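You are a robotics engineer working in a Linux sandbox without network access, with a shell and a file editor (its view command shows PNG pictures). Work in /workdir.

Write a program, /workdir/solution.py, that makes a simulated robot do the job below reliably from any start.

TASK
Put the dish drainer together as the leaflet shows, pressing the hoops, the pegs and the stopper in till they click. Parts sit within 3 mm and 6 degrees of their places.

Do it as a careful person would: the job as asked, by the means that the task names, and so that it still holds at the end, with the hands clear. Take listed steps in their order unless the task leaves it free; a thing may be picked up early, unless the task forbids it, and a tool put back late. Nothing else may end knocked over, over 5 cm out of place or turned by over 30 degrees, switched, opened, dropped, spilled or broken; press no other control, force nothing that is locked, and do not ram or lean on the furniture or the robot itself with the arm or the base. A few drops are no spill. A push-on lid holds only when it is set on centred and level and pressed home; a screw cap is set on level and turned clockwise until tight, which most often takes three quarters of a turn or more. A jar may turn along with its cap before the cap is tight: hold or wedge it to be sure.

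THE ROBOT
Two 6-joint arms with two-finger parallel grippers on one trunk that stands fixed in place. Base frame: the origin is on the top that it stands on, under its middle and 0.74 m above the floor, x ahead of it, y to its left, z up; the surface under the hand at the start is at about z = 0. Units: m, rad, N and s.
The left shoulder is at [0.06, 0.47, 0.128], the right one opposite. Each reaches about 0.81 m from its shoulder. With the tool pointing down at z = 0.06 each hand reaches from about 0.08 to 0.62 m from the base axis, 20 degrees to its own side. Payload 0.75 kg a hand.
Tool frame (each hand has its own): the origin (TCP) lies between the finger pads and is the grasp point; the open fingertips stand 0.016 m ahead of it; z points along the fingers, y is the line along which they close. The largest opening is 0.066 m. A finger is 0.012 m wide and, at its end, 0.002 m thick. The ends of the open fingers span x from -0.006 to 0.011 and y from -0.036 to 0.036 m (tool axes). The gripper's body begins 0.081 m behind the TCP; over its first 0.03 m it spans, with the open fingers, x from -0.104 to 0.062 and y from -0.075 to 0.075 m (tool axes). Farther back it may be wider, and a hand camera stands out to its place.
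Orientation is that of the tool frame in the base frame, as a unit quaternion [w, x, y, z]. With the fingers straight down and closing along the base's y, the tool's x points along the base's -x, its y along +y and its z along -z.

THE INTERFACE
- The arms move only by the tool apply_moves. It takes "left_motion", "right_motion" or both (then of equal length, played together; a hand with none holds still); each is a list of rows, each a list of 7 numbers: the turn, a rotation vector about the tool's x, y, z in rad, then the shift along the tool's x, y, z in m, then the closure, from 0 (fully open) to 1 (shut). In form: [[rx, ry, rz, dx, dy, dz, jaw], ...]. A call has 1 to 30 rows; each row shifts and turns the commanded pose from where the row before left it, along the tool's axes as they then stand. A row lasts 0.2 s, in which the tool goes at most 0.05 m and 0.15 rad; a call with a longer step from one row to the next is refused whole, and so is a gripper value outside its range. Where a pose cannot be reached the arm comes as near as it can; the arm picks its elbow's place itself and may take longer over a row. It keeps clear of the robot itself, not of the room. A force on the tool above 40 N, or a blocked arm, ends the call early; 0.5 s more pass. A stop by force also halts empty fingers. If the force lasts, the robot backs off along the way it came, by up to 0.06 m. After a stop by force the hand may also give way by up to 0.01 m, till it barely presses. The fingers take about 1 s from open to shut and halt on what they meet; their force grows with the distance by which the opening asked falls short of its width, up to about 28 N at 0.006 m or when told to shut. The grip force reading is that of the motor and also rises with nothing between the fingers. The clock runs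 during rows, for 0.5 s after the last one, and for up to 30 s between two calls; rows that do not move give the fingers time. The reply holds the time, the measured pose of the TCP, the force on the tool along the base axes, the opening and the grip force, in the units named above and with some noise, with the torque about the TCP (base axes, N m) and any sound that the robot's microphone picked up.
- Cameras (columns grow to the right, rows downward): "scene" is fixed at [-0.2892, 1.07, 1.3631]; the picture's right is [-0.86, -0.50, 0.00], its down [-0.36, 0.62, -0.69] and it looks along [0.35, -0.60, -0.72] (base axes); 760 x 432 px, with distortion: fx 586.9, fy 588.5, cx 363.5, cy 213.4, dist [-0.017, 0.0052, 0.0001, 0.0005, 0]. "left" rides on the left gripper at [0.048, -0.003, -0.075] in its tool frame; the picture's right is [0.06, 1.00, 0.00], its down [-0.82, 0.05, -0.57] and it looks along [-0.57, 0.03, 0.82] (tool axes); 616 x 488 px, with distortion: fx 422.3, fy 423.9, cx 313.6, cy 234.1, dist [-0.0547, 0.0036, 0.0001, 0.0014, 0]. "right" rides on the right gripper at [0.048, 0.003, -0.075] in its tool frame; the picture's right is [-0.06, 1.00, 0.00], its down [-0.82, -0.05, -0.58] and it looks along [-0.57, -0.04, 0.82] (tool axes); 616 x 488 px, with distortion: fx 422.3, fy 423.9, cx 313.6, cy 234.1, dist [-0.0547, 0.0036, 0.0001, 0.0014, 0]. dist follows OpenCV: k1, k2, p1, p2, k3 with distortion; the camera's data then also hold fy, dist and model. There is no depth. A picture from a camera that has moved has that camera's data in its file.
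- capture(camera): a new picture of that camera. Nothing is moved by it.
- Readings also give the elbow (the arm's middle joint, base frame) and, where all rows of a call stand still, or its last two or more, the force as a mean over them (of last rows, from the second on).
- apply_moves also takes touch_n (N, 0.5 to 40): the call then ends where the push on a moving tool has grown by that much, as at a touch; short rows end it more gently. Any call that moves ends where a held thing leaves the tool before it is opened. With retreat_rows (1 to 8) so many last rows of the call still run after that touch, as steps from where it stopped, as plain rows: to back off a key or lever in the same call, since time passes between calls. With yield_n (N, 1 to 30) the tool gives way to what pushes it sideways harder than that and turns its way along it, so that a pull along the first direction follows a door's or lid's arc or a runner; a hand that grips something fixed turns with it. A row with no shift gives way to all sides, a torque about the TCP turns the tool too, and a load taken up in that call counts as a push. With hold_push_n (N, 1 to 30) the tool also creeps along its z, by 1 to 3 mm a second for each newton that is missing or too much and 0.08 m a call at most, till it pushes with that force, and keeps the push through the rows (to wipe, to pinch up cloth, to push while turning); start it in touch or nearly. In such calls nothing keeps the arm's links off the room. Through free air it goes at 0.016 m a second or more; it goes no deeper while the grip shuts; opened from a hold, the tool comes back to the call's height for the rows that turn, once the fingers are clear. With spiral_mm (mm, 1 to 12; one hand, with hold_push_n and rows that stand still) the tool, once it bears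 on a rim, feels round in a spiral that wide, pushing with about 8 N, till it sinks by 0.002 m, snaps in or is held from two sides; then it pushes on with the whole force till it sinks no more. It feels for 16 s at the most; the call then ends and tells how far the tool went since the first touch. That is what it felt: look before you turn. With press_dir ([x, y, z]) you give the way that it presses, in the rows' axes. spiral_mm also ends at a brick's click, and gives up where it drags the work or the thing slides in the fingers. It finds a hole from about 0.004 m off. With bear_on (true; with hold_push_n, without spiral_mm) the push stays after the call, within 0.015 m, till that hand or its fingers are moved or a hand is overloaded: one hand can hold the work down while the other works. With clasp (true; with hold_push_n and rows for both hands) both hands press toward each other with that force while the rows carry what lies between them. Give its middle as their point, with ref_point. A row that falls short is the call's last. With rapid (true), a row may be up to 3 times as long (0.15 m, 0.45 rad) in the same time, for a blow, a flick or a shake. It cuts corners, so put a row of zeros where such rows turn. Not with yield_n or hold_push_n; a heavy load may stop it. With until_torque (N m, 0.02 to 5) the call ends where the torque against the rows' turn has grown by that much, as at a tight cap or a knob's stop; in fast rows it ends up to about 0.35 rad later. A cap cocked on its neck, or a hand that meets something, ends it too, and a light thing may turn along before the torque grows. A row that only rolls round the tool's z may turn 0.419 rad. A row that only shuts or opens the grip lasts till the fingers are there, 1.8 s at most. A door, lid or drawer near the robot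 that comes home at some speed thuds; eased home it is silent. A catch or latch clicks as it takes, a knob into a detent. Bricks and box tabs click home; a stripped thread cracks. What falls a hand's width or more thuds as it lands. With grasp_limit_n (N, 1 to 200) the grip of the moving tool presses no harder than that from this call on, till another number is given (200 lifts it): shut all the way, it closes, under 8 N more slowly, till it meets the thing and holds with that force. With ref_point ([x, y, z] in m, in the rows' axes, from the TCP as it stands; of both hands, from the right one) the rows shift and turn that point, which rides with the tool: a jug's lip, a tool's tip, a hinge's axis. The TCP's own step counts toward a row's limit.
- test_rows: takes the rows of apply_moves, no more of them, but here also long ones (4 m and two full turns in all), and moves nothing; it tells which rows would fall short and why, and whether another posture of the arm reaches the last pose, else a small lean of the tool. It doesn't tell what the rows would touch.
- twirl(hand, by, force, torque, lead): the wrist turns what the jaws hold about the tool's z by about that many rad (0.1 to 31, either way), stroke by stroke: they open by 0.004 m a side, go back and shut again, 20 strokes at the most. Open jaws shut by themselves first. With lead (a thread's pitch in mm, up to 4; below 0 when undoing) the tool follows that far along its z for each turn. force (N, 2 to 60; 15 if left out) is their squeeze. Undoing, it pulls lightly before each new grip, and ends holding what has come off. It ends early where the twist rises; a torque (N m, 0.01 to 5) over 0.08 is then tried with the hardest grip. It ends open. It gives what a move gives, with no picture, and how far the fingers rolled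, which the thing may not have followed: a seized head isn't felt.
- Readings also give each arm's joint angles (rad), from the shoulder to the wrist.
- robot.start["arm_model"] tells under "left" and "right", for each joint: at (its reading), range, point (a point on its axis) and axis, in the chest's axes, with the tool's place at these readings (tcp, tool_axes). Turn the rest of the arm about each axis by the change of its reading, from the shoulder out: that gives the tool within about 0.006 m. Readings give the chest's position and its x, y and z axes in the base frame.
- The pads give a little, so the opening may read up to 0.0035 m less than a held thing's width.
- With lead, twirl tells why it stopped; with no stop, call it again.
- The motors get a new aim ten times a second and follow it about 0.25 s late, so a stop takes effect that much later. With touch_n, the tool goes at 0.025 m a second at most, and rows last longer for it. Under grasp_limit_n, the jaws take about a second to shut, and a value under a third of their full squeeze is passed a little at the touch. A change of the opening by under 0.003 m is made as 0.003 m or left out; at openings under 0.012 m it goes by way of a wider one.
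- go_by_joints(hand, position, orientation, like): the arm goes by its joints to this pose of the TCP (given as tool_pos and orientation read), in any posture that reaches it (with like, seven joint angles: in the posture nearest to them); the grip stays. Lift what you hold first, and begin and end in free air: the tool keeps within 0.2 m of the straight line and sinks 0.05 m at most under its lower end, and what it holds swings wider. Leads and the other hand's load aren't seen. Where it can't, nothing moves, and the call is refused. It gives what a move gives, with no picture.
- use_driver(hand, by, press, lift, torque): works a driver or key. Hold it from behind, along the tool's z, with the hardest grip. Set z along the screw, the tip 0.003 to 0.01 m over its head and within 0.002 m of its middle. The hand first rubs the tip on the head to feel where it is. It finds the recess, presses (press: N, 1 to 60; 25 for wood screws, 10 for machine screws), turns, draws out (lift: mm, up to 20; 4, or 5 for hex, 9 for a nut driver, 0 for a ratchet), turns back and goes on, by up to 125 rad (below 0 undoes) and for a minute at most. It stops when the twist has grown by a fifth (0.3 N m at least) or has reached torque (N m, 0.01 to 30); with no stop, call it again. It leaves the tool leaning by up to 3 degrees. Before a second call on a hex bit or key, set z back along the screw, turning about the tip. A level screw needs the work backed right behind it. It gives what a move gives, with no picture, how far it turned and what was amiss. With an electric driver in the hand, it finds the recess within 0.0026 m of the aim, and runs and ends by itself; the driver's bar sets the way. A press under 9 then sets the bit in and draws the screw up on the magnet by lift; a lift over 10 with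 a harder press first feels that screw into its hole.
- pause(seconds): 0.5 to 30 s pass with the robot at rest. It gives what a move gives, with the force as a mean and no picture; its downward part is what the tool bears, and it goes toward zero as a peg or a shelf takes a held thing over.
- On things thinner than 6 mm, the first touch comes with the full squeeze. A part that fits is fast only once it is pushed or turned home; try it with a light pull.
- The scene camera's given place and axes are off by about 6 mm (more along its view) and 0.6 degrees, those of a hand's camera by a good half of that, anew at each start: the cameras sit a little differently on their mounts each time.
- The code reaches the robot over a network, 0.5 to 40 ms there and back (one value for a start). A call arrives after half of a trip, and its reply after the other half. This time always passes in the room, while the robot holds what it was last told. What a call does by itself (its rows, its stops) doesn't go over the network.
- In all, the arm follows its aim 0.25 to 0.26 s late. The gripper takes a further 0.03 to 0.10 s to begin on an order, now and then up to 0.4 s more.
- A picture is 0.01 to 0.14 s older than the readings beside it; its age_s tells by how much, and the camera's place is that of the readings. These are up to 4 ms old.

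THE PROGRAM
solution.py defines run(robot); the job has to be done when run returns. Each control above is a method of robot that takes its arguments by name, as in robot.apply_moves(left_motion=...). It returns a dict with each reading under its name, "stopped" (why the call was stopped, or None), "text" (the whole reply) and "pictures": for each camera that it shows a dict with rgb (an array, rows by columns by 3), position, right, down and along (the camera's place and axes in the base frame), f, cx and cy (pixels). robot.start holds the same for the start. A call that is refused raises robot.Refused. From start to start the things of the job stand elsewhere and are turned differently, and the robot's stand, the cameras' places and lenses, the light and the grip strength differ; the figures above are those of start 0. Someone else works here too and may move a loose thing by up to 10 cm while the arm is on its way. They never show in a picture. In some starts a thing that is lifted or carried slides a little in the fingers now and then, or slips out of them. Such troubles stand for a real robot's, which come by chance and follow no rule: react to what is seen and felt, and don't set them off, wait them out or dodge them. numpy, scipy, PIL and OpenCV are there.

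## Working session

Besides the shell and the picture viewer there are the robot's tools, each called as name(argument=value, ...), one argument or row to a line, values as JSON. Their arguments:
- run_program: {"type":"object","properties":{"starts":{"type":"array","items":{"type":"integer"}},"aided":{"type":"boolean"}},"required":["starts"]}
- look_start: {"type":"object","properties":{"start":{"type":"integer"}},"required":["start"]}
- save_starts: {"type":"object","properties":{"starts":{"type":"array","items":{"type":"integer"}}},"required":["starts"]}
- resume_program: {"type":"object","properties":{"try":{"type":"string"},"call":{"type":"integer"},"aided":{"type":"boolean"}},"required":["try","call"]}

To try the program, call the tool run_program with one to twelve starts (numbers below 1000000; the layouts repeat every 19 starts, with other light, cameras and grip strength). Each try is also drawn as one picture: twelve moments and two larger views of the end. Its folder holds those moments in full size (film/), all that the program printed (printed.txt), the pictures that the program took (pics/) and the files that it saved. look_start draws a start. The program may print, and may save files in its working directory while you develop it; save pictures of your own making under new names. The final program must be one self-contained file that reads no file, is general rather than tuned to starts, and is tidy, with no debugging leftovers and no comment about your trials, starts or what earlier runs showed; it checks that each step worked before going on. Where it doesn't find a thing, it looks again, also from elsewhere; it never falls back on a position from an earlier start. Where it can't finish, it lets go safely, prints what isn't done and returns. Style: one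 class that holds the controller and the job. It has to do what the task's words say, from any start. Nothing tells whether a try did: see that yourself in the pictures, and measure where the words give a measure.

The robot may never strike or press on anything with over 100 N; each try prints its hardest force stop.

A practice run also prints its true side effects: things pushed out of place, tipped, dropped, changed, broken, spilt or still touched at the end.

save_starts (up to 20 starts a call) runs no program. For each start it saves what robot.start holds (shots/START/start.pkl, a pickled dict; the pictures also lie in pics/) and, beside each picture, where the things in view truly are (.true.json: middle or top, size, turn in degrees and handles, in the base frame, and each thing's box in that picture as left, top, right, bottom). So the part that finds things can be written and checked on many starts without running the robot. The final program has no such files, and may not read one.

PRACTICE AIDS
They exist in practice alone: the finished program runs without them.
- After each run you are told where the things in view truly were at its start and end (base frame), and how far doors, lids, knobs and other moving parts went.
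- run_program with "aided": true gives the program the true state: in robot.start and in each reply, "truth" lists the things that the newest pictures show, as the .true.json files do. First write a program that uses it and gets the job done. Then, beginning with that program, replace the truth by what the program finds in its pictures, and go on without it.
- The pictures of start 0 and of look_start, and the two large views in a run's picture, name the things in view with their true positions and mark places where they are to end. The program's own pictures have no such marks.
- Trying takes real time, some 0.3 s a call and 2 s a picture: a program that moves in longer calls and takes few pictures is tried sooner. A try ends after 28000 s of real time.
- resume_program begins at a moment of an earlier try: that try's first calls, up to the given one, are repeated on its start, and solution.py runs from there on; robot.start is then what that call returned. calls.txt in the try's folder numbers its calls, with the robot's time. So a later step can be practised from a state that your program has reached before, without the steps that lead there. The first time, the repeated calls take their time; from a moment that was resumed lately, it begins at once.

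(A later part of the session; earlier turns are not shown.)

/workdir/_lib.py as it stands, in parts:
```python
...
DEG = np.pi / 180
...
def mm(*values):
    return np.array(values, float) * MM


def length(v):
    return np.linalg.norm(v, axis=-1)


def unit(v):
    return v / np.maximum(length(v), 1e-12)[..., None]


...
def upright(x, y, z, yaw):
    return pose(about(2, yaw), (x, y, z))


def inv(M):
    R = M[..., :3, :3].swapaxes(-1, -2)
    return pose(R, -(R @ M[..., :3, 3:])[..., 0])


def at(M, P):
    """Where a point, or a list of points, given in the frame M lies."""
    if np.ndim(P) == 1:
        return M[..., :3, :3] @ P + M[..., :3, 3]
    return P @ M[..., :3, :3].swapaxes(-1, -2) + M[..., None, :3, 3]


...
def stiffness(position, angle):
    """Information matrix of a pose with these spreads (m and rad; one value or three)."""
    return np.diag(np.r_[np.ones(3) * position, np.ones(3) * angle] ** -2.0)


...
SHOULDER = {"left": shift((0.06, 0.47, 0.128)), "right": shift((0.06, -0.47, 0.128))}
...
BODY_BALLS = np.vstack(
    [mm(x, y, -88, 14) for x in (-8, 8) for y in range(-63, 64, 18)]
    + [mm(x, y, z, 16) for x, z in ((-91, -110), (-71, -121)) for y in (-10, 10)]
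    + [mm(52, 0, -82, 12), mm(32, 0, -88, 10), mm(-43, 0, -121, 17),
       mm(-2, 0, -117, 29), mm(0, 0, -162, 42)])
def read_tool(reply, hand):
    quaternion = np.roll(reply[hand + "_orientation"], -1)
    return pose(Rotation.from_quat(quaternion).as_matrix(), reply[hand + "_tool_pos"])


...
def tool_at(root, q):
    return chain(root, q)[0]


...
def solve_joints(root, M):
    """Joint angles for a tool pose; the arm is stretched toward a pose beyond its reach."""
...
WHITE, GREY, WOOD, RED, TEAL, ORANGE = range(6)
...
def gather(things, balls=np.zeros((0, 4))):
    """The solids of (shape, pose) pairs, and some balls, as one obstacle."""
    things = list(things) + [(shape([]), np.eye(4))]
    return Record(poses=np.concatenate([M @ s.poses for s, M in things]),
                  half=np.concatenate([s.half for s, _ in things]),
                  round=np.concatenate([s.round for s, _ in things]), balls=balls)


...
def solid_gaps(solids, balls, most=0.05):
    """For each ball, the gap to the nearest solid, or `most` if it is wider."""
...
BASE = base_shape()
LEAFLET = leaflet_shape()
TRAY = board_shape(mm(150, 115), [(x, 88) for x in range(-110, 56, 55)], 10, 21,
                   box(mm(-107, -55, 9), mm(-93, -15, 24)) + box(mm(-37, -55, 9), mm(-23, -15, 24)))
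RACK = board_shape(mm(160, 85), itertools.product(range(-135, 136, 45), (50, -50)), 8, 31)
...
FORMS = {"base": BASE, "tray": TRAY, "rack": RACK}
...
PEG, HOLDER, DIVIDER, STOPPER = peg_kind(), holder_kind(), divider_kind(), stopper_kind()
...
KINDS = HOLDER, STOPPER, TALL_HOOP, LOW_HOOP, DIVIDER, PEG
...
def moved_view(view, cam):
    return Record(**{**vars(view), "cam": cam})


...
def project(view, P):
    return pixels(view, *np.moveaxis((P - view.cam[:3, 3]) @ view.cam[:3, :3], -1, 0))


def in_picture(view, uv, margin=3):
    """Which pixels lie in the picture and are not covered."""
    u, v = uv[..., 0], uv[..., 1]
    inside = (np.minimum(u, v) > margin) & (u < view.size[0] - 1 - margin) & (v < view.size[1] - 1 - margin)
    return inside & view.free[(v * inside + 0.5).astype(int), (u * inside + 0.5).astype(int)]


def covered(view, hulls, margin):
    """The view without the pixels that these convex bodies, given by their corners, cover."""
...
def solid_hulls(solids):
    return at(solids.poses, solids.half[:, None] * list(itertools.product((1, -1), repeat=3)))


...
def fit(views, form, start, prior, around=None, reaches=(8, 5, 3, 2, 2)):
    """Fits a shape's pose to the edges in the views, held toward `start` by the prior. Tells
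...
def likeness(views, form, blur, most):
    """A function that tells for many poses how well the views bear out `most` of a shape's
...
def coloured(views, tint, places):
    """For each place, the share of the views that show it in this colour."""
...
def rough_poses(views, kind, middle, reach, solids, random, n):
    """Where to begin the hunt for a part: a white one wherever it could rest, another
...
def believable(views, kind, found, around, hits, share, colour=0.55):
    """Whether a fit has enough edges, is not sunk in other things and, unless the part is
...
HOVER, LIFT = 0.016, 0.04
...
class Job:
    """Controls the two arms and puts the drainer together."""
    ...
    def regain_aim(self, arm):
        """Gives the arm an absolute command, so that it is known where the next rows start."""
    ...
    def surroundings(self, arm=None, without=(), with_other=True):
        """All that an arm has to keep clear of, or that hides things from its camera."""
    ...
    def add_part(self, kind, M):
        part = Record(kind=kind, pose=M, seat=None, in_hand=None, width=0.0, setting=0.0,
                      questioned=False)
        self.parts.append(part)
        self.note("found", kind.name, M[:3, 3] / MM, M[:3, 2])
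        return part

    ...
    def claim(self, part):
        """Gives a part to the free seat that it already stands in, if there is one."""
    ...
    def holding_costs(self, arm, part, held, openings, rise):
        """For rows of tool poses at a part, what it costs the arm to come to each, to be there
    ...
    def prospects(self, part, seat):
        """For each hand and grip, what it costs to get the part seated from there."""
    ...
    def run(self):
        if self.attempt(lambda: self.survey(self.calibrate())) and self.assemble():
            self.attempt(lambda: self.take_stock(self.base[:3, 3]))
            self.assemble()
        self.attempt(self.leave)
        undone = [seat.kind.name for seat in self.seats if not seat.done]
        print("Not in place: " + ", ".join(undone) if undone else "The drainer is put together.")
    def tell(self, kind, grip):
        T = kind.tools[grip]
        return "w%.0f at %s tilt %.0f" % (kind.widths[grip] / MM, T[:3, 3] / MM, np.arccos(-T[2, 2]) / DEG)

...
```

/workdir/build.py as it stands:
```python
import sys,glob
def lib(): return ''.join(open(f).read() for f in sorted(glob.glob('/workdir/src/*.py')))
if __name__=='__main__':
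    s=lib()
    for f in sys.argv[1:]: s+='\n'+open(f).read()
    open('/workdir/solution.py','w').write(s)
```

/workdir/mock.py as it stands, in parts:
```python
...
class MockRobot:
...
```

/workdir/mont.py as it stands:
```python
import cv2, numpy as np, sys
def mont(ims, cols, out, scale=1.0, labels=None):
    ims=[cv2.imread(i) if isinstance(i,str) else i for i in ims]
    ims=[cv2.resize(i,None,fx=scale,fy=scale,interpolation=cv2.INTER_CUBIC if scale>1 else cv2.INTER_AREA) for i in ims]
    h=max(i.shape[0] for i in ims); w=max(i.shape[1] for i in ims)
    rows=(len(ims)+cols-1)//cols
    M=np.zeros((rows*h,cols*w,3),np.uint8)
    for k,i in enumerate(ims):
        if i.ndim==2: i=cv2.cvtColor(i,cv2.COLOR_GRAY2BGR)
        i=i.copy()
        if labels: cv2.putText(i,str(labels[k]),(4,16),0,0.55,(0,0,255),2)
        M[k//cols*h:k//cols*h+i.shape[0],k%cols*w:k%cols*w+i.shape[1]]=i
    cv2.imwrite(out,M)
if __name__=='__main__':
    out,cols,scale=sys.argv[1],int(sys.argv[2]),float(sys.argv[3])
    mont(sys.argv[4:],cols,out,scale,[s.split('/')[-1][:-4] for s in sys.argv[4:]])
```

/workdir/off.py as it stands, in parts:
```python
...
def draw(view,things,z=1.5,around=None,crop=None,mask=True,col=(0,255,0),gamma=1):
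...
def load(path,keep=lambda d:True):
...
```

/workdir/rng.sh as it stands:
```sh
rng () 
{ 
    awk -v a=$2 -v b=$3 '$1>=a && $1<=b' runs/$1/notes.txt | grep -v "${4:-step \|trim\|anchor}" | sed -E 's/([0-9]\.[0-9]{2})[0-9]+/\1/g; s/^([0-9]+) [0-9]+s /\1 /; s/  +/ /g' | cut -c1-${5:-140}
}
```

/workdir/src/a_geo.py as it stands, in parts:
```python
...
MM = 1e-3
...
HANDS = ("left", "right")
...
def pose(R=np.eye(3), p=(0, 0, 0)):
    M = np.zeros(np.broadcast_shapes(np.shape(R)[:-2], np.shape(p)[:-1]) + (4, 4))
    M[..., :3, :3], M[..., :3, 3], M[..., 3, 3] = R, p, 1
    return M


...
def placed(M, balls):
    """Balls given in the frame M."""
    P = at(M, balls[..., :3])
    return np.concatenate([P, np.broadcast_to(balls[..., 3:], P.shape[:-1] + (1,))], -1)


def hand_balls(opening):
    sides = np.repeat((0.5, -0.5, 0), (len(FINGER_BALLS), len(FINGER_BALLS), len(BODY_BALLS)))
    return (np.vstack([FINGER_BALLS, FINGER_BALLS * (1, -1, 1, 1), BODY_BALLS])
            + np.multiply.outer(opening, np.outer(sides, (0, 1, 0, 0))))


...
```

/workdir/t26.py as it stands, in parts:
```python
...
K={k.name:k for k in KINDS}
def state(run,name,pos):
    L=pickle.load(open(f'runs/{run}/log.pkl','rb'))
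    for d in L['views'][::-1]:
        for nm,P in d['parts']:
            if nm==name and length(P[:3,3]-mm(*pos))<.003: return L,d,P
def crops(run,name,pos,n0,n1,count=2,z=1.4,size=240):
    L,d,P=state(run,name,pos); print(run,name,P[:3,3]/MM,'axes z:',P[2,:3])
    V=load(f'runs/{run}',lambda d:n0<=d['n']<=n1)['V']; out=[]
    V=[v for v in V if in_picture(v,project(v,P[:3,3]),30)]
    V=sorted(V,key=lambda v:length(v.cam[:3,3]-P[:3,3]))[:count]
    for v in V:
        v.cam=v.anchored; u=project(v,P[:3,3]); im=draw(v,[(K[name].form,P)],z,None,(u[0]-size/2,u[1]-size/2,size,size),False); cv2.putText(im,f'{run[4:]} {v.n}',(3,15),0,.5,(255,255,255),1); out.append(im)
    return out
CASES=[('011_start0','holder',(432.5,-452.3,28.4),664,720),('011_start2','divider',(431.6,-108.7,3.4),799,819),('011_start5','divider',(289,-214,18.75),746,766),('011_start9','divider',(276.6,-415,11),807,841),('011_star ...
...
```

View /workdir/v/drops.png

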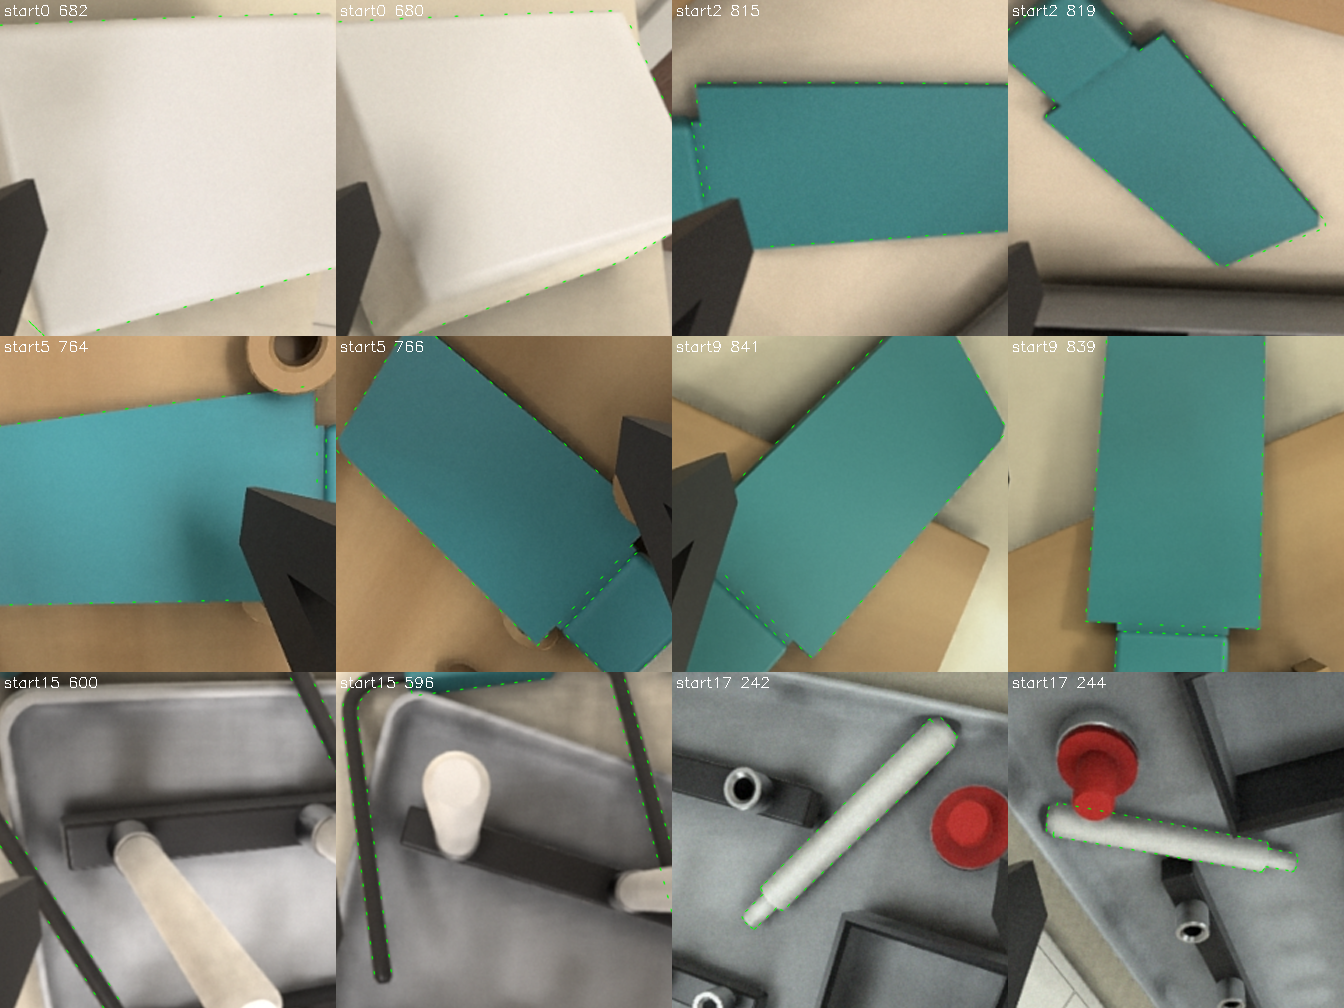

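```bash
cd /workdir && grep -n "FINGER_BALLS\|def hand_balls" -A14 src/a_geo.py | sed -n 1,60p; cat > t27.py <<'EOF'
from t26 import *
from mock import MockRobot
def rebuild(run,name,pos,cls=Job):
    L,d,P=state(run,name,pos); job=cls(MockRobot(int(run.split('start')[1])%19))
    del job.fixtures['unseen']
    F={'base':BASE,'tray':TRAY,'rack':RACK,'leaflet':LEAFLET}
    for n,f in F.items(): job.fixtures[n]=f,L['fixtures'][n]
    for nm,M in d['parts']:
        p=job.add_part(K[nm],M); job.claim(p)
        if M is P: part=p
    for a in job.arms: job.regain_aim(a)
    return job,part
if __name__=='__main__':
  for c in CASES:
    job,part=rebuild(*c[:3]); kind=part.kind; seat=[s for s in job.seats if s.kind is kind and not s.part][0]
    pr=job.prospects(part,seat); g=kind.grips; held=(part.pose@kind.turns)[:,None]@g.tools
    around=job.surroundings(without=[part])
    gaps=solid_gaps(around,placed(held,hand_balls(g.openings))).min(-1)
    print('==',c[0],kind.name,len(g.tools),'grips')
    H={a.hand:job.holding_costs(a,part,held,g.openings,LIFT) for a in job.arms}
    for i in np.argsort(-gaps,axis=None)[:5]:
        t,k=np.unravel_index(i,gaps.shape); print('  gap %.1f'%(gaps[t,k]/MM),job.tell(g,k),'hold',[round(H[h][t,k],1) for h in HANDS],'prosp',[round(pr[h][k],1) for h in HANDS])
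EOF
python3 t27.py
```

```text
153:FINGER_BALLS = np.array([mm(x, y, z, r) for xs, y, z, r in (
154-    ((-2, 2.5, 7), 1.5, 14.8, 1.8), ((-3.5, 2.5, 8), 3.4, 9, 2.7), ((-5, 2.3, 9), 5.2, 2, 3.7),
155-    ((-7, 1.5, 10), 7.4, -6, 5), ((-9, 1, 11), 10, -16, 6.6), ((-11, 0, 12), 13.2, -28, 8.6),
156-    ((-14, 0, 15), 17, -42, 11.2), ((-9, 11), 18, -59, 13)) for x in xs])
157-BODY_BALLS = np.vstack(
158-    [mm(x, y, -88, 14) for x in (-8, 8) for y in range(-63, 64, 18)]
159-    + [mm(x, y, z, 16) for x, z in ((-91, -110), (-71, -121)) for y in (-10, 10)]
160-    + [mm(52, 0, -82, 12), mm(32, 0, -88, 10), mm(-43, 0, -121, 17),
161-       mm(-2, 0, -117, 29), mm(0, 0, -162, 42)])
162-
163-
164-def read_tool(reply, hand):
165-    quaternion = np.roll(reply[hand + "_orientation"], -1)
166-    return pose(Rotation.from_quat(quaternion).as_matrix(), reply[hand + "_tool_pos"])
167-
--
245:def hand_balls(opening):
246:    sides = np.repeat((0.5, -0.5, 0), (len(FINGER_BALLS), len(FINGER_BALLS), len(BODY_BALLS)))
247:    return (np.vstack([FINGER_BALLS, FINGER_BALLS * (1, -1, 1, 1), BODY_BALLS])
248-            + np.multiply.outer(opening, np.outer(sides, (0, 1, 0, 0))))
249-
250-
251-def link_balls(root, q):
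252-    """Balls that fill the forearm, from the wrist back, and the upper arm."""
253-    spots = chain(root, q)[2]
254-    shoulder, elbow, wrist = (spots[..., k:k + 1, :] for k in (1, 2, 3))
255-    t = np.linspace(0, 1, 8)[:, None]
256-    P = np.concatenate([wrist + t * (elbow - wrist), elbow + t[1:5] * (shoulder - elbow)], -2)
257-    radius = mm(42, 36, 34, 34, 36, 36, 38, 48, 45, 42, 42, 42)[:, None]
258-    return np.concatenate([P, np.broadcast_to(radius, P.shape[:-1] + (1,))], -1)
259-
260-
261-def ball_gaps(A, B):
== 011_start0 holder 88 grips
  gap -9.5 w3 at [-3.   34.5  43.41] tilt 15 hold [np.float64(inf), np.float64(inf)] prosp [np.float64(0.8), np.float64(0.4)]
  gap -9.8 w3 at [ 3.   34.5  43.41] tilt 15 hold [np.float64(inf), np.float64(inf)] prosp [np.float64(0.4), np.float64(0.4)]
  gap -11.0 w3 at [-1.45 34.5  37.61] tilt 15 hold [np.float64(inf), np.float64(inf)] prosp [np.float64(2.3), np.float64(0.4)]
  gap -11.3 w3 at [ 1.45 34.5  37.61] tilt 15 hold [np.float64(inf), np.float64(inf)] prosp [np.float64(0.4), np.float64(0.3)]
  gap -12.6 w3 at [ 1.3  34.5  38.75] tilt 30 hold [np.float64(inf), np.float64(inf)] prosp [np.float64(2.3), np.float64(0.5)]
== 011_start2 divider 75 grips
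  gap -0.2 w29 at [  0.  -12.5  47.5] tilt 90 hold [np.float64(inf), np.float64(inf)] prosp [np.float64(2.7), np.float64(1.8)]
  gap -0.8 w29 at [  0.   -11.69  41.32] tilt 105 hold [np.float64(inf), np.float64(inf)] prosp [np.float64(2.7), np.float64(1.7)]
  gap -1.0 w29 at [  0.  -12.5  44.5] tilt 90 hold [np.float64(inf), np.float64(inf)] prosp [np.float64(2.7), np.float64(1.8)]
  gap -1.0 w29 at [  0.   -11.69  50.68] tilt 75 hold [np.float64(inf), np.float64(inf)] prosp [np.float64(2.7), np.float64(1.9)]
  gap -1.4 w29 at [  0.   -12.46  44.21] tilt 105 hold [np.float64(inf), np.float64(inf)] prosp [np.float64(2.7), np.float64(1.7)]
== 011_start5 divider 75 grips
  gap -2.6 w29 at [  0.  -12.5  44.5] tilt 90 hold [np.float64(inf), np.float64(inf)] prosp [np.float64(2.0), np.float64(2.8)]
  gap -3.0 w29 at [  0.   -12.46  47.79] tilt 75 hold [np.float64(inf), np.float64(inf)] prosp [np.float64(3.1), np.float64(2.8)]
  gap -3.6 w29 at [  0.  -12.5  47.5] tilt 90 hold [np.float64(inf), np.float64(inf)] prosp [np.float64(2.0), np.float64(2.8)]
  gap -4.6 w29 at [  0.   -11.69  41.32] tilt 105 hold [np.float64(inf), np.float64(inf)] prosp [np.float64(1.9), np.float64(2.8)]
  gap -5.4 w29 at [  0.   -12.46  44.21] tilt 105 hold [np.float64(inf), np.float64(inf)] prosp [np.float64(1.9), np.float64(2.8)]
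== 011_start9 divider 75 grips
  gap -1.4 w29 at [  0.   -11.69  41.32] tilt 105 hold [np.float64(inf), np.float64(inf)] prosp [np.float64(1.7), np.float64(2.7)]
  gap -1.6 w29 at [  0.  -12.5  47.5] tilt 90 hold [np.float64(inf), np.float64(inf)] prosp [np.float64(1.8), np.float64(2.7)]
  gap -1.7 w29 at [  0.   -11.69  50.68] tilt 75 hold [np.float64(inf), np.float64(inf)] prosp [np.float64(1.9), np.float64(2.7)]
  gap -2.0 w29 at [  0.   -10.08  53.55] tilt 60 hold [np.float64(inf), np.float64(inf)] prosp [np.float64(3.2), np.float64(2.7)]
  gap -2.0 w29 at [  0.   -12.46  44.21] tilt 105 hold [np.float64(inf), np.float64(inf)] prosp [np.float64(1.7), np.float64(2.7)]
== 011_start15 tall hoop 134 grips
  gap -5.3 w12 at [-8.78 24.8  55.  ] tilt 90 hold [np.float64(inf), np.float64(inf)] prosp [np.float64(2.5), np.float64(1.8)]
  gap -5.6 w12 at [-8.84 24.72 55.  ] tilt 90 hold [np.float64(inf), np.float64(inf)] prosp [np.float64(2.5), np.float64(1.6)]
  gap -6.1 w12 at [-6.72 26.84 55.  ] tilt 90 hold [np.float64(inf), np.float64(inf)] prosp [np.float64(2.5), np.float64(1.6)]
  gap -6.5 w12 at [-10.28  22.2   55.  ] tilt 90 hold [np.float64(inf), np.float64(inf)] prosp [np.float64(2.5), np.float64(1.8)]
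  gap -7.9 w12 at [-8.84  6.72 55.  ] tilt 90 hold [np.float64(inf), np.float64(inf)] prosp [np.float64(2.9), np.float64(4.0)]
== 011_start17 peg 96 grips
  gap -1.8 w13 at [10.53  0.   11.27] tilt 75 hold [np.float64(inf), np.float64(inf)] prosp [np.float64(1.7), np.float64(1.7)]
  gap -2.1 w13 at [ 9.75  0.   14.17] tilt 75 hold [np.float64(inf), np.float64(inf)] prosp [np.float64(1.7), np.float64(1.7)]
  gap -2.8 w13 at [10.5  0.  39.5] tilt 90 hold [np.float64(inf), np.float64(inf)] prosp [np.float64(2.0), np.float64(2.0)]
  gap -3.0 w13 at [10.5  0.  36.5] tilt 90 hold [np.float64(inf), np.float64(inf)] prosp [np.float64(2.0), np.float64(2.0)]
  gap -3.5 w13 at [ 9.84  0.   13.95] tilt 60 hold [np.float64(inf), np.float64(inf)] prosp [np.float64(2.4), np.float64(1.5)]
```

```bash
cd /workdir && . rng.sh; grep -l "left the tool" runs/*/notes.txt; echo; rng 011_start13 322 352 "step \|trim\|anchor" 170; echo; rng 011_start1 100 140 "step \|anchor\|hunt" 150; echo; rng 011_start11 86 110 "step \|anchor\|hunt\|refit peg\|refit div" 150
```

```text
runs/010_start13/notes.txt
runs/011_start7/notes.txt

322 press 3.18 [-5.1 8. 12. ] [ 0.17 0.47 0.27 0. -0.75 0.14] 10.9 [-0.04 0.46 1.68 0.06 0.25 0. ]
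323 press 3.08 [-1.8 3.8 14.8] [-0.3 2.1 -2.02 1.28 1.52 -0.63] 10.9 [-0.1 0.56 1.58 0.06 0.37 -0. ]
324 press 3.08 [ 1. 0.3 19.1] [-0.3 2.1 -2.02 1.28 1.52 -0.63] 10.9 [-0.1 0.56 1.58 0.06 0.37 -0. ]
325 press 2.98 [ 1.5 -3.2 22.6] [-0.6 2.27 -1.95 1.29 1.29 -0.94] 10.9 [-0. 0.46 1.48 0.06 0.37 0. ]
329 refit low hoop 68 0.89 [0.28 0.05 1.97 0.12 0.02 0.12]
329 check [0.28 0.05 1.97 0.12 0.02 0.12]
329 fingertips left 0.0 [0.34 0.09 0.1 ]
333 press 8.53 [-6.5 8.8 1.5] [ 0.3 7.44 -3.56 -0.7 1.72 0.39] 0.0 
334 press 8.53 [-5.5 8.8 5. ] [ 0.47 7.65 -3.9 -0.7 1.84 0.57] 0.0 
335 press 8.43 [-2.1 1. 10.2] [ 0.47 7.72 -3.67 -0.7 1.54 0.56] 0.0 
336 press 8.33 [-0.8 0.9 13.6] [ 0.41 6.84 -1.93 -1.94 -0.89 0.66] 0.0 
337 press 8.23 [-1.5 4.1 15.9] [ 0.41 6.91 -1.71 -1.94 -1.19 0.65] 0.0 
338 press 8.23 [-1.3 2. 17.5] [ 0.11 6.99 -1.84 -1.93 -1.12 0.36] 0.0 
339 press 8.11 [ 1.4 -1.7 21.4] [-1.36 7.39 -2.07 0.95 -0.87 -1.7 ] 0.0 
340 # ['heard: snap']
340 press 7.30 [ 5.3 -5.7 31. ] [-1.54 6.45 2.2 2.24 -2.6 -2.26] 0.0 
341 # ['heard: pop', 'stopped in row 2 (left hand): the force on the tool passed its limit at 40 N (the readings are from after the stop); the commanded pose is now the m
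342 # ['heard: snap']
344 refit low hoop 68 0.89 [ 0.17 0.15 0.87 0.03 -0.15 0.24]
344 check [ 0.17 0.15 0.87 0.03 -0.15 0.24]
344 ===== low hoop 6
344 pick low hoop left 0.33 w12 at [ 0. 1.5 37. ] tilt 0
348 refit low hoop 25 0.69 [-0.2 0.17 0.6 -0.49 0.01 0.28]
352 at grip 34.0 [ 0.36 -0.68 0.81 -0.14 -0.17 0.38]

100 # ['heard: thud']
101 SETBACK injected
102 lost stopper [ 0.31 -0.29 0.16]
116 fixture base 1030 0.89 [-0.9 0.36 0.25 0.06 0.01 -0.03]
116 fixture rack 0 0.0 [0. 0. 0. 0. 0. 0.]
116 fixture tray 323 0.87 [ 0.32 -0.15 0.3 0. -0. 0.03]
116 refit peg 236 0.96 [ 0.33 -0.2 -0.34 -0.13 -0.24 0. ]
116 refit peg 228 0.93 [ 0.34 -0.41 -0.35 -0.12 -0.36 0. ]
116 refit peg 237 0.97 [ 0.44 -0.5 -0.5 -0.09 -0.13 0. ]
116 refit peg 196 0.98 [ 0.66 -0.61 0.41 0.02 -0.05 0. ]
116 refit divider 244 0.9 [ 0.16 -0.56 -0.04 -0.11 0.05 -0.17]
116 refit divider 221 0.9 [-0.02 -0.64 -1.07 0.04 -0.24 -0.81]
116 refit holder 413 0.86 [ 0.24 -0.23 0.11 -0.07 -0.01 0.41]
116 refit holder 332 0.79 [ 0.7 -0.11 -0.7 0.13 -0.13 -0.06]
116 found stopper [ 323.63 -359.83 22.16] [-0.43 -0.83 -0.34]
122 found stopper [ 323.3 -359.59 22.02] [-0.44 -0.83 -0.35]
122 ===== stopper 0
122 pick stopper right 2.55 w28 at [ 5.08 0. -10.2 ] tilt 120
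125 refit stopper 34 0.92 [ 0.02 0.3 0.46 0.57 -0.47 0.39]
129 trim 4 [-1.65 -1.12 3.81] [-0.22 0.56 -0.09]
130 trim 3 [-1.76 -1.15 3.83] [-0.22 0.56 -0.08]
131 trim 2 [-2.2 -1.48 3.69] [-0.27 0.64 -0.23]
132 trim 1 [-2.33 -1.81 3.6 ] [-0.23 0.78 -0.25]
133 trim 0 [-2.25 -1.67 3.6 ] [-0.23 0.78 -0.25]
133 at grip 45.5 [ 2.9 2.06 4.05 0.25 -0.86 0.27]
134 # ['stopped in row 1 (right hand): the force on the tool passed its limit at 52 N (the readings are from after the stop); the commanded pose is no
134 SETBACK the right arm was stopped: stopped in row 1 (right hand): the force on the tool passed its limit at 52 N (the readings are from after the 

88 refit stopper 41 0.76 [ 0.01 -0.12 1.12 0.37 0.89 -0.11]
94 SETBACK the stopper could not be reached
108 fixture base 954 0.72 [ 0.21 -0.55 -0.36 0. 0.07 -0.08]
108 fixture rack 0 0.0 [0. 0. 0. 0. 0. 0.]
108 fixture tray 254 0.79 [ 4.09 -3.9 -0.23 0.04 0.02 1.59]
108 MOVED tray [ 4.09 -3.9 0. 0.03 -0. 1.59]
108 refit holder 386 0.9 [ 3.56 -2. -0.1 0.12 -0.28 1.34]
108 refit holder 257 0.87 [ 4. -1.72 -0.14 -0.47 0.45 -2.36]
108 found stopper [ 320.18 -335.03 21.14] [ 0.86 -0.35 -0.37]
```

```bash
cd /workdir && . rng.sh; rng 011_start11 80 94 "step \|anchor\|hunt\|refit peg\|refit div" 150; cat t21.py; python3 t21.py 011_start11 86 94 right; python3 t21.py 011_start1 124 135 right; cat > t28.py <<'EOF'
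from off import *
K={k.name:k for k in KINDS}
def at_call(run,ns,z=1.0):
    L=load(f'runs/{run}',lambda d:d['n'] in ns); out=[]
    for v in L['V']:
        v.cam=v.anchored; im=draw(v,[(K[n].form,P) for n,P in v.parts],z,None,None,False); cv2.putText(im,f'{run[4:]} {v.n}',(3,15),0,.5,(255,255,255),1); out.append(im)
    return out
if __name__=='__main__':
    ims=[]
    for a in sys.argv[1:]:
        run,ns=a.split(':'); ims+=at_call(run,[int(n) for n in ns.split(',')])
    mont(ims,2,'v/x.png',1)
EOF
python3 t28.py 011_start11:88 011_start1:125
```

```text
85 found stopper [ 314.41 -329.1 21.51] [ 0.86 -0.4 -0.33]
85 ===== stopper 0
85 pick stopper right 0.88 w28 at [ 4.44 0. -11.74] tilt 105
88 refit stopper 41 0.76 [ 0.01 -0.12 1.12 0.37 0.89 -0.11]
94 SETBACK the stopper could not be reached
from off import *
L=pickle.load(open('runs/'+sys.argv[1]+'/log.pkl','rb')); a,b=map(int,sys.argv[2:4]); h=sys.argv[4]
off,mount,gm,root=L['cal'][h]
for n,(name,_,r) in enumerate(L['log'],1):
    if a<=n<=b and name!='capture':
        q=solve_joints(SHOULDER[h],read_tool(r,h)); T=tool_at(root,q+off)
        print(n,name[:5],T[:3,3]/MM,'z',T[:3,2],'y',T[:3,1],'F',np.array(r[h+'_wrist_force']),'o %.1f'%(r[h+'_opening']/MM),'q',q,(r.get('stopped') or '')[:30],r.get('heard') or '')
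86 apply [ 312.58 -330.42  150.52] z [-0.02  0.12 -0.99] y [-0.2  -0.97 -0.11] F [ 1.1 -0.6  4.2] o 65.9 q [ 0.42 -0.22  2.08  0.15  1.26 -2.57]  
87 apply [ 306.18 -332.72   83.97] z [-0.02  0.12 -0.99] y [-0.2  -0.97 -0.11] F [0.6 1.  4.9] o 65.9 q [ 0.42 -0.14  2.25  0.17  1.02 -2.61]  
89 apply [ 305.99 -332.42   83.68] z [-0.02  0.12 -0.99] y [-0.2  -0.97 -0.11] F [1.5 0.5 4.2] o 37.0 q [ 0.42 -0.14  2.25  0.16  1.02 -2.61]  
90 apply [ 306.79 -329.46   60.17] z [-0.04  0.12 -0.99] y [-0.2  -0.97 -0.11] F [ 0.3 -0.6  5.4] o 36.9 q [ 0.42 -0.08  2.27  0.19  0.94 -2.62]  
91 apply [ 306.44 -327.36   42.74] z [-0.04  0.12 -0.99] y [-0.21 -0.97 -0.11] F [ 1.  -0.2  4.1] o 37.0 q [ 0.43 -0.04  2.3   0.2   0.88 -2.63]  
92 apply [ 308.8  -324.79   36.32] z [-0.03  0.13 -0.99] y [-0.2  -0.97 -0.12] F [ 2.4 -3.4 19.8] o 36.9 q [ 0.43 -0.02  2.3   0.21  0.84 -2.64]  
93 apply [ 308.69 -324.49   36.42] z [-0.03  0.13 -0.99] y [-0.2  -0.97 -0.13] F [-0.3 -0.4  3.6] o 39.9 q [ 0.43 -0.02  2.3   0.21  0.84 -2.64]  
94 apply [ 310.63 -332.28   89.53] z [-0.03  0.13 -0.99] y [-0.2  -0.97 -0.12] F [-0.6 -0.6 -6.3] o 40.1 q [ 0.41 -0.14  2.22  0.18  1.04 -2.62]  
124 apply [ 327.   -341.24   85.97] z [ 0.01 -0.2  -0.98] y [ 0.86 -0.5   0.11] F [0.8 1.1 4.9] o 66.0 q [ 0.55 -0.03  2.12 -0.17  1.16  2.83]  
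126 apply [ 327.39 -341.64   85.07] z [ 0.01 -0.2  -0.98] y [ 0.86 -0.5   0.11] F [-0.8  0.3  3. ] o 45.1 q [ 0.55 -0.02  2.12 -0.17  1.16  2.83]  
127 apply [ 326.8  -346.49   61.89] z [ 0.02 -0.19 -0.98] y [ 0.86 -0.5   0.11] F [0.7 1.8 3.9] o 45.1 q [ 0.54 -0.    2.18 -0.18  1.06  2.83]  
128 apply [ 326.23 -349.17   42.42] z [ 0.02 -0.19 -0.98] y [ 0.86 -0.5   0.11] F [0.7 0.7 4.1] o 45.1 q [ 0.53  0.04  2.21 -0.18  0.99  2.84]  
129 apply [ 328.38 -350.34   35.19] z [ 0.03 -0.18 -0.98] y [ 0.86 -0.5   0.12] F [ 3.3  5.2 18.6] o 45.1 q [ 0.52  0.05  2.22 -0.19  0.95  2.84]  
130 apply [ 328.48 -350.24   35.19] z [ 0.03 -0.18 -0.98] y [ 0.86 -0.5   0.12] F [-0.2  3.6 19.5] o 45.1 q [ 0.52  0.05  2.22 -0.19  0.95  2.84]  
131 apply [ 329.07 -350.03   34.99] z [ 0.03 -0.18 -0.98] y [ 0.86 -0.5   0.12] F [ 2.7  6.1 25.1] o 45.1 q [ 0.52  0.05  2.22 -0.19  0.95  2.84]  
132 apply [ 329.48 -350.11   34.9 ] z [ 0.03 -0.18 -0.98] y [ 0.86 -0.5   0.12] F [ 1.2  4.6 26.7] o 45.1 q [ 0.52  0.05  2.22 -0.19  0.95  2.84]  
133 apply [ 329.28 -350.11   34.9 ] z [ 0.03 -0.18 -0.98] y [ 0.86 -0.5   0.12] F [ 0.9  5.5 28. ] o 45.1 q [ 0.52  0.05  2.22 -0.19  0.95  2.84]  
134 apply [ 326.87 -348.93   33.78] z [ 0.02 -0.18 -0.98] y [ 0.87 -0.48  0.11] F [0.5 1.3 4.9] o 32.9 q [ 0.53  0.05  2.22 -0.19  0.95  2.83] stopped in row 1 (right hand): 
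135 apply [ 327.08 -349.13   33.79] z [ 0.03 -0.19 -0.98] y [ 0.87 -0.49  0.11] F [-0.1  0.9  4.3] o 0.0 q [ 0.53  0.05  2.22 -0.19  0.95  2.84]  
```

View /workdir/v/x.png

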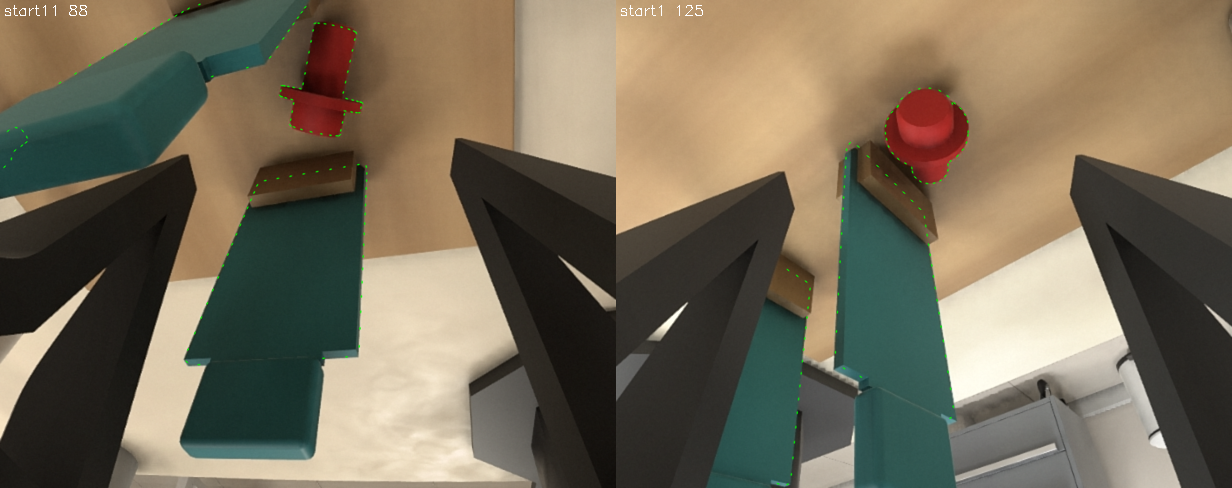

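```bash
cd /workdir && cat > t29.py <<'EOF'
from off import *
K={k.name:k for k in KINDS}
def near(run,n,h,top=4):
    L=pickle.load(open('runs/'+run+'/log.pkl','rb')); off,mount,gm,root=L['cal'][h]
    r=L['log'][n-1][2]; q=solve_joints(SHOULDER[h],read_tool(r,h))+off; T=tool_at(root,q)
    d=[d for d in L['views'] if d['n']<=n][-1]
    B=placed(T,hand_balls(r[h+'_opening'])); raw=hand_balls(r[h+'_opening']); print(run,n,'F',r[h+'_wrist_force'],'torque',r[h+'_ft_torque'])
    things=[(nm,K[nm].form,P) for nm,P in d['parts']]+[(nm,FORMS[nm],L['fixtures'][nm]) for nm in FORMS]
    res=[]
    for nm,f,P in things:
        g=solid_gaps(gather([(f,P)]),B); res.append((g.min(),nm,raw[g.argmin()]/MM,P))
    for g,nm,b,P in sorted(res,key=lambda x:x[0])[:top]:
        print('  ',nm,'gap %.1f'%(g/MM),'ball',b)
        if nm=='divider': print('      tab corners in tool',at(inv(T)@P,mm(14.5,4,57,14.5,-4,57,-14.5,4,57,-14.5,-4,57).reshape(-1,3)).ravel()/MM)
    F0=np.array(L['log'][n-2][2][h+'_wrist_force']); T0=np.array(L['log'][n-2][2][h+'_ft_torque'])
    F=T[:3,:3].T@(np.array(r[h+'_wrist_force'])-F0); Q=T[:3,:3].T@(np.array(r[h+'_ft_torque'])-T0); print('   dF tool',F,'dT',Q,'lever',np.cross(F,Q)/(F@F)/MM)
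if __name__=='__main__':
    for a in sys.argv[1:]:
        run,n,h=a.split(':'); near(run,int(n),h)
EOF
python3 t29.py 011_start11:92:right 011_start1:129:right; grep -n "stopped" runs/010_start18/notes.txt | cut -c1-120; grep -h "could not be reached\|not in the fingers" runs/0{09,10,11}*/notes.txt | head -20
```

```text
011_start11 92 F [2.4, -3.4, 19.8] torque [0.29, 0.75, 0.23]
   divider gap -0.8 ball [ 11.   -36.45 -59.    13.  ]
      tab corners in tool [ 21.11 -43.34 -83.33  28.95 -44.89 -83.58  26.54 -15.12 -87.16  34.39 -16.66 -87.41]
   stopper gap 1.6 ball [-2.   19.95 14.8   1.8 ]
   tray gap 8.6 ball [ 7.   19.95 14.8   1.8 ]
   divider gap 12.8 ball [ -8.  -9. -88.  14.]
      tab corners in tool [-47.36 -29.71 -81.21 -39.52 -31.27 -81.42 -41.88  -1.5  -85.06 -34.04  -3.05 -85.28]
   dF tool [  1.13   0.89 -16.02] dT [ 0.27 -0.66 -0.06] lever [-41.09 -16.52  -3.82]
011_start1 129 F [3.3, 5.2, 18.6] torque [-0.54, 0.74, -0.16]
   divider gap 5.0 ball [ -9.   -32.55 -16.     6.6 ]
      tab corners in tool [-39.   -17.01 -84.71 -34.8  -10.2  -84.55 -63.3   -2.11 -79.36 -59.09   4.69 -79.19]
   tray gap 6.3 ball [  7.   -24.05  14.8    1.8 ]
   stopper gap 7.5 ball [ -2.   -24.05  14.8    1.8 ]
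   peg gap 25.2 ball [  8. -63. -88.  14.]
   dF tool [  3.05   1.7  -15.  ] dT [ 0.24 -0.69  0.02] lever [-43.39 -15.15 -10.52]
432:551 1058s    # ['stopped in row 2 (left hand): the force on the tool passed its limit at 40 N (the readings are from
571:687 1217s    # ['stopped in row 4 (right hand): the force on the tool passed its limit at 41 N (the readings are fro
572:687 1217s SETBACK the right arm was stopped: stopped in row 4 (right hand): the force on the tool passed its limit a
94 333s SETBACK the stopper could not be reachedgrep: runs/009*/notes.txt: No such file or directory
```

```bash
cd /workdir && cat > t30.py <<'EOF'
from off import *
run='011_start11'; L=pickle.load(open(f'runs/{run}/log.pkl','rb')); C=[]
pts=mm(-42,-16,-84,-104,0,-100,0,0,-81,0,70,-81,0,-70,-81).reshape(-1,3)
v0=load(f'runs/{run}',lambda d:d['n']==L['views'][0]['n'])['V'][0]; v0.free[:]=True
for d in L['views']:
    T=d['tools'][1 if d['hand']=='left' else 0]; v=moved_view(v0,d['cam']); uv=project(v,at(T,pts))
    if in_picture(v,uv[:3],5).all() and (uv[:3,1]<330).all(): C.append((d['n'],at(inv(T),d['cam'][:3,3])))
print(len(C))
pick=[min(C,key=lambda c:length(unit(c[1]-mm(0,0,-80))-unit(np.array(w))))for w in ((0,1,.1),(-1,0,.6),(-.5,-1,.6),(0,-1,0))]
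ims=[]
for n,e in pick:
    v=load(f'runs/{run}',lambda d:d['n']==n)['V'][0]; T=v.tools[1 if v.hand=='left' else 0]; print(n,e)
    im=(255*(v.rgb[:,:,::-1]/255.)**.55).astype(np.uint8).copy()
    for b in placed(T,BODY_BALLS):
        u=project(v,b[:3]); cv2.circle(im,tuple(int(x) for x in u),int(b[3]*422/max(at(inv(v.cam),b[:3])[2],.02)),(0,200,0),1)
    cv2.circle(im,tuple(int(x) for x in project(v,at(T,pts[0]))),5,(0,0,255),-1); ims.append(im)
mont(ims,2,'v/x.png',1)
EOF
python3 t30.py
```

```text
1
249 [ 0.18 -0.04 -0.21]
249 [ 0.18 -0.04 -0.21]
249 [ 0.18 -0.04 -0.21]
249 [ 0.18 -0.04 -0.21]
```

View /workdir/v/x.png

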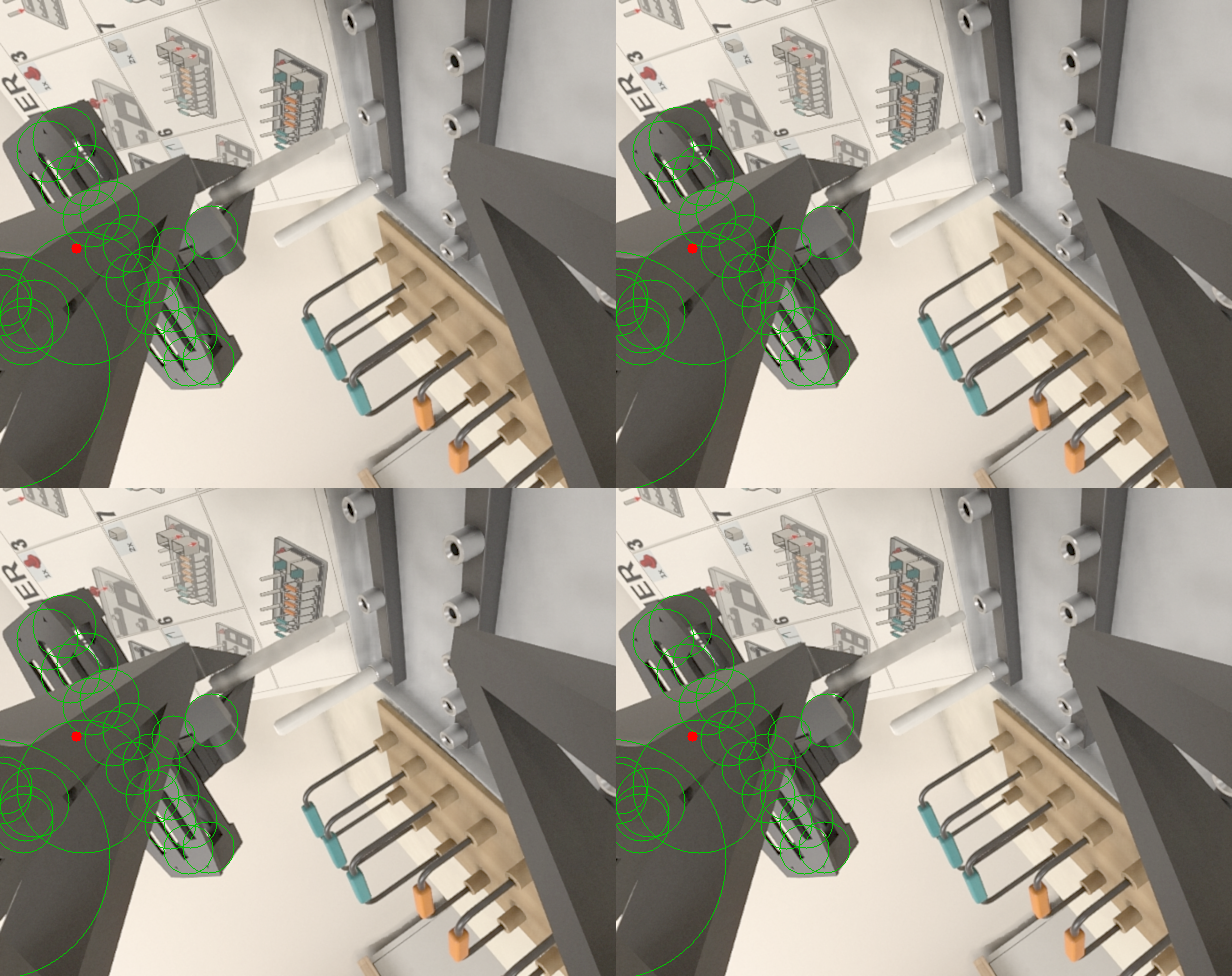

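```bash
cd /workdir && cat > t31.py <<'EOF'
from off import *
K={k.name:k for k in KINDS}
def surf(kind):
    P=[]
    for M,h in zip(kind.form.poses,kind.form.half):
        ax=[np.linspace(-a,a,int(a/.004)+2) for a in h]; P.append(at(M,np.array(list(itertools.product(*ax)))*np.array([.9,.9,1])))
    return np.vstack(P)
S={n:surf(k) for n,k in K.items()}
xs=np.arange(-115,76,10); ys=np.arange(0,91,10); D=np.zeros((len(ys),len(xs)))
for run in sorted(glob.glob('runs/01[01]_*')):
    if run.endswith('010_start13'): continue
    L=pickle.load(open(run+'/log.pkl','rb')); views=L['views']; j=0
    for n,hand,q0,q,aim,aims,tag in L['moves']:
        while j+1<len(views) and views[j+1]['n']<=n: j+=1
        d=views[j]; r=L['log'][n-1][2]
        if n<85 or length(np.array(r[hand+'_wrist_force']))>9: continue
        off,_,_,root=L['cal'][hand]; T=tool_at(root,q+off)
        if T[2,3]>.16: continue
        later=views[min(j+2,len(views)-1)]
        for nm,M in d['parts']:
            if length(M[:3,3]-T[:3,3])>.2 or not any(nm==a and length(b[:3,3]-M[:3,3])<.002 for a,b in later['parts']) or any(h and length(h[1][:3,3]-M[:3,3])<.001 for h in d['held']): continue
            P=at(inv(T)@M,S[nm])/MM; i=np.rint((np.abs(P[:,1]))/10).astype(int); k=np.rint((P[:,0]+115)/10).astype(int)
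            ok=(i<len(ys))&(k>=0)&(k<len(xs))&(P[:,2]>-130); np.maximum.at(D,(i[ok],k[ok]),-P[ok,2])
print('    ',' '.join('%4d'%x for x in xs))
for y,row in zip(ys,D): print('%4d'%y,' '.join('%4d'%x for x in row))
EOF
python3 t31.py
```

```text
     -115 -105  -95  -85  -75  -65  -55  -45  -35  -25  -15   -5    5   15   25   35   45   55   65   75
   0   79   70   66   83   86   80   86   87   85   23    1   16   15   14   43   55   51   54   53  114
  10  126  128   86   87   88   87   90   89   85   27    1   17   16   15   72   74   74   69  102  114
  20  128  129   78   79   94   93   92   97   98   63   11    0    0    3   86   99   99  101  115  102
  30  112   76   73   71   71   91   90  100  100   54   25   15   14   17   85  101  114  115  117  102
  40  110   93   89   71   69   92  115  115  114   88   41   49   51   50   84   97  107  107  103  126
  50   85   94   91   74   91  100  116  108  107   89   55   62   63   56   58   77   76  100  106  126
  60  117  123  129   89   90   93   93   79   77   72   63   63   71   73   75   76  105  105  107  126
  70  117  123  128  126  125   94   89   89  118  119   61   59   71   72   75  109  129  129  128  126
  80  119  117  129  128  124   94  125  100  120  121  118  129   71   78   79  128  129  129  129  129
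  90  129  125  129  127  102  128  127  123  115  112  127  128  128   85  113  129  129  129  128  129
```

```bash
cd /workdir && . rng.sh; rng 011_start1 305 1200 "step \|trim\|anchor\|refit\|fixture\|press\|dip\|sink\|check\|at grip\|shut\|#\|=====\|DEAD" 110 | grep "peg" | head -50
```

```text
307 INJECT drop peg [ 369.72 -156.59 120.38]
310 lost peg [ 0.37 -0.15 0.12]
324 hunt peg 84 0.82 [507.46 -85.41 8.05]
334 hunt peg 109 0.69 [ 504.07 -128.58 60.26]
334 found peg [ 504.07 -128.58 60.26] [ 0.2 0.1 -0.97]
340 hunt peg 107 0.61 [506.85 -83.78 18.34]
350 hunt peg 94 0.72 [ 513.48 -129.1 41.8 ]
360 hunt peg 74 0.68 [ 328.57 -263.48 31.35]
370 hunt peg 77 0.84 [ 81.36 -39.23 5.2 ]
380 hunt peg 30 0.42 [ 139.47 -392.76 5.45]
393 hunt peg 22 1.0 [301.6 -74.6 2.25]
403 hunt peg 75 0.68 [522.27 99.34 43.33]
415 hunt peg 49 0.92 [240.51 -58.87 15.25]
427 hunt peg 31 0.82 [538.3 102.73 32.08]
439 hunt peg 107 0.54 [254.76 127.68 21.69]
451 hunt peg 72 0.62 [526.62 216.68 51.54]
463 hunt peg 0 0.0 [689.48 563.46 3.89]
475 hunt peg 54 0.38 [139.75 392.5 17.22]
475 pick peg right 0.02 w13 at [ 1.5 0. 40. ] tilt 0
511 pick peg right 0.02 w13 at [ 1.5 0. 40. ] tilt 0
569 hunt peg 136 0.6 [164.75 156.82 27.76]
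899 hunt peg 168 0.85 [ 369.8 -156.11 53.13]
899 found peg [ 369.8 -156.11 53.13] [ 0. -0.01 1. ]
911 hunt peg 281 0.84 [ 369.63 -156.27 52.65]
911 found peg [ 369.63 -156.27 52.65] [ 0.01 -0. 1. ]
991 pick peg right 0.01 w13 at [-1.5 0. 40. ] tilt 0
```

```bash
cd /workdir && cat > t32.py <<'EOF'
from t27 import *
run='011_start1'; L=load(f'runs/{run}',lambda d:311<=d['n']<=324); V=L['V']
for v in V: v.cam=v.anchored
job=Job(MockRobot(1)); del job.fixtures['unseen']
for n,f in {'base':BASE,'tray':TRAY,'rack':RACK,'leaflet':LEAFLET}.items(): job.fixtures[n]=f,L['fixtures'][n]
for nm,M in V[-1].parts: job.claim(job.add_part(K[nm],M))
T=upright(*mm(369.7,-156.2,52.7),0)
known=solid_hulls(gather((p.kind.form,p.pose) for p in job.parts)); W=[covered(v,known,2) for v in V]; around=job.surroundings()
f=fit(W,PEG.form,T,stiffness(5*MM,15*DEG),around); print(len(V),'true',f.hits,f.share,f.merit,believable(W,PEG,f,around,60,.55),coloured(W,WHITE,at(f.pose,(PEG.patch+PEG.patch.mean(0))/2)).mean())
poses=rough_poses(W,PEG,T[:3,3],.18,around,job.random,117000)
for blur,most in((9,40),(5,80),(3,160)):
    sc=likeness(W,PEG.form,blur,most); s=sc(poses); t=sc(T[None])[0]; d=length(poses[:,:3,3]-T[:3,3]); print(blur,'true',t,'rank',(s>t).sum(),'top',s.max(),'near',np.sort(d)[:3],s[d<.008].max(initial=0))
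ims=[]
for v in W:
    u=project(v,T[:3,3]); ims.append(draw(v,[(PEG.form,T)],1.3,around,(u[0]-100,u[1]-100,200,200)))
mont(ims,4,'v/x.png',1)
EOF
python3 t32.py
```

```text
5 true 218 0.8288973384030418 149.781433879339 True 0.9090909090909088
9 true 0.528874883286648 rank 129 top 0.604514963880289 near [0. 0. 0.] 0.5324848067882124
5 true 0.4936678200692041 rank 15 top 0.5415849673202614 near [0. 0. 0.] 0.46881902186161817
3 true 0.4378822603421534 rank 5 top 0.4604840134251899 near [0. 0. 0.] 0.40183346065699005
```

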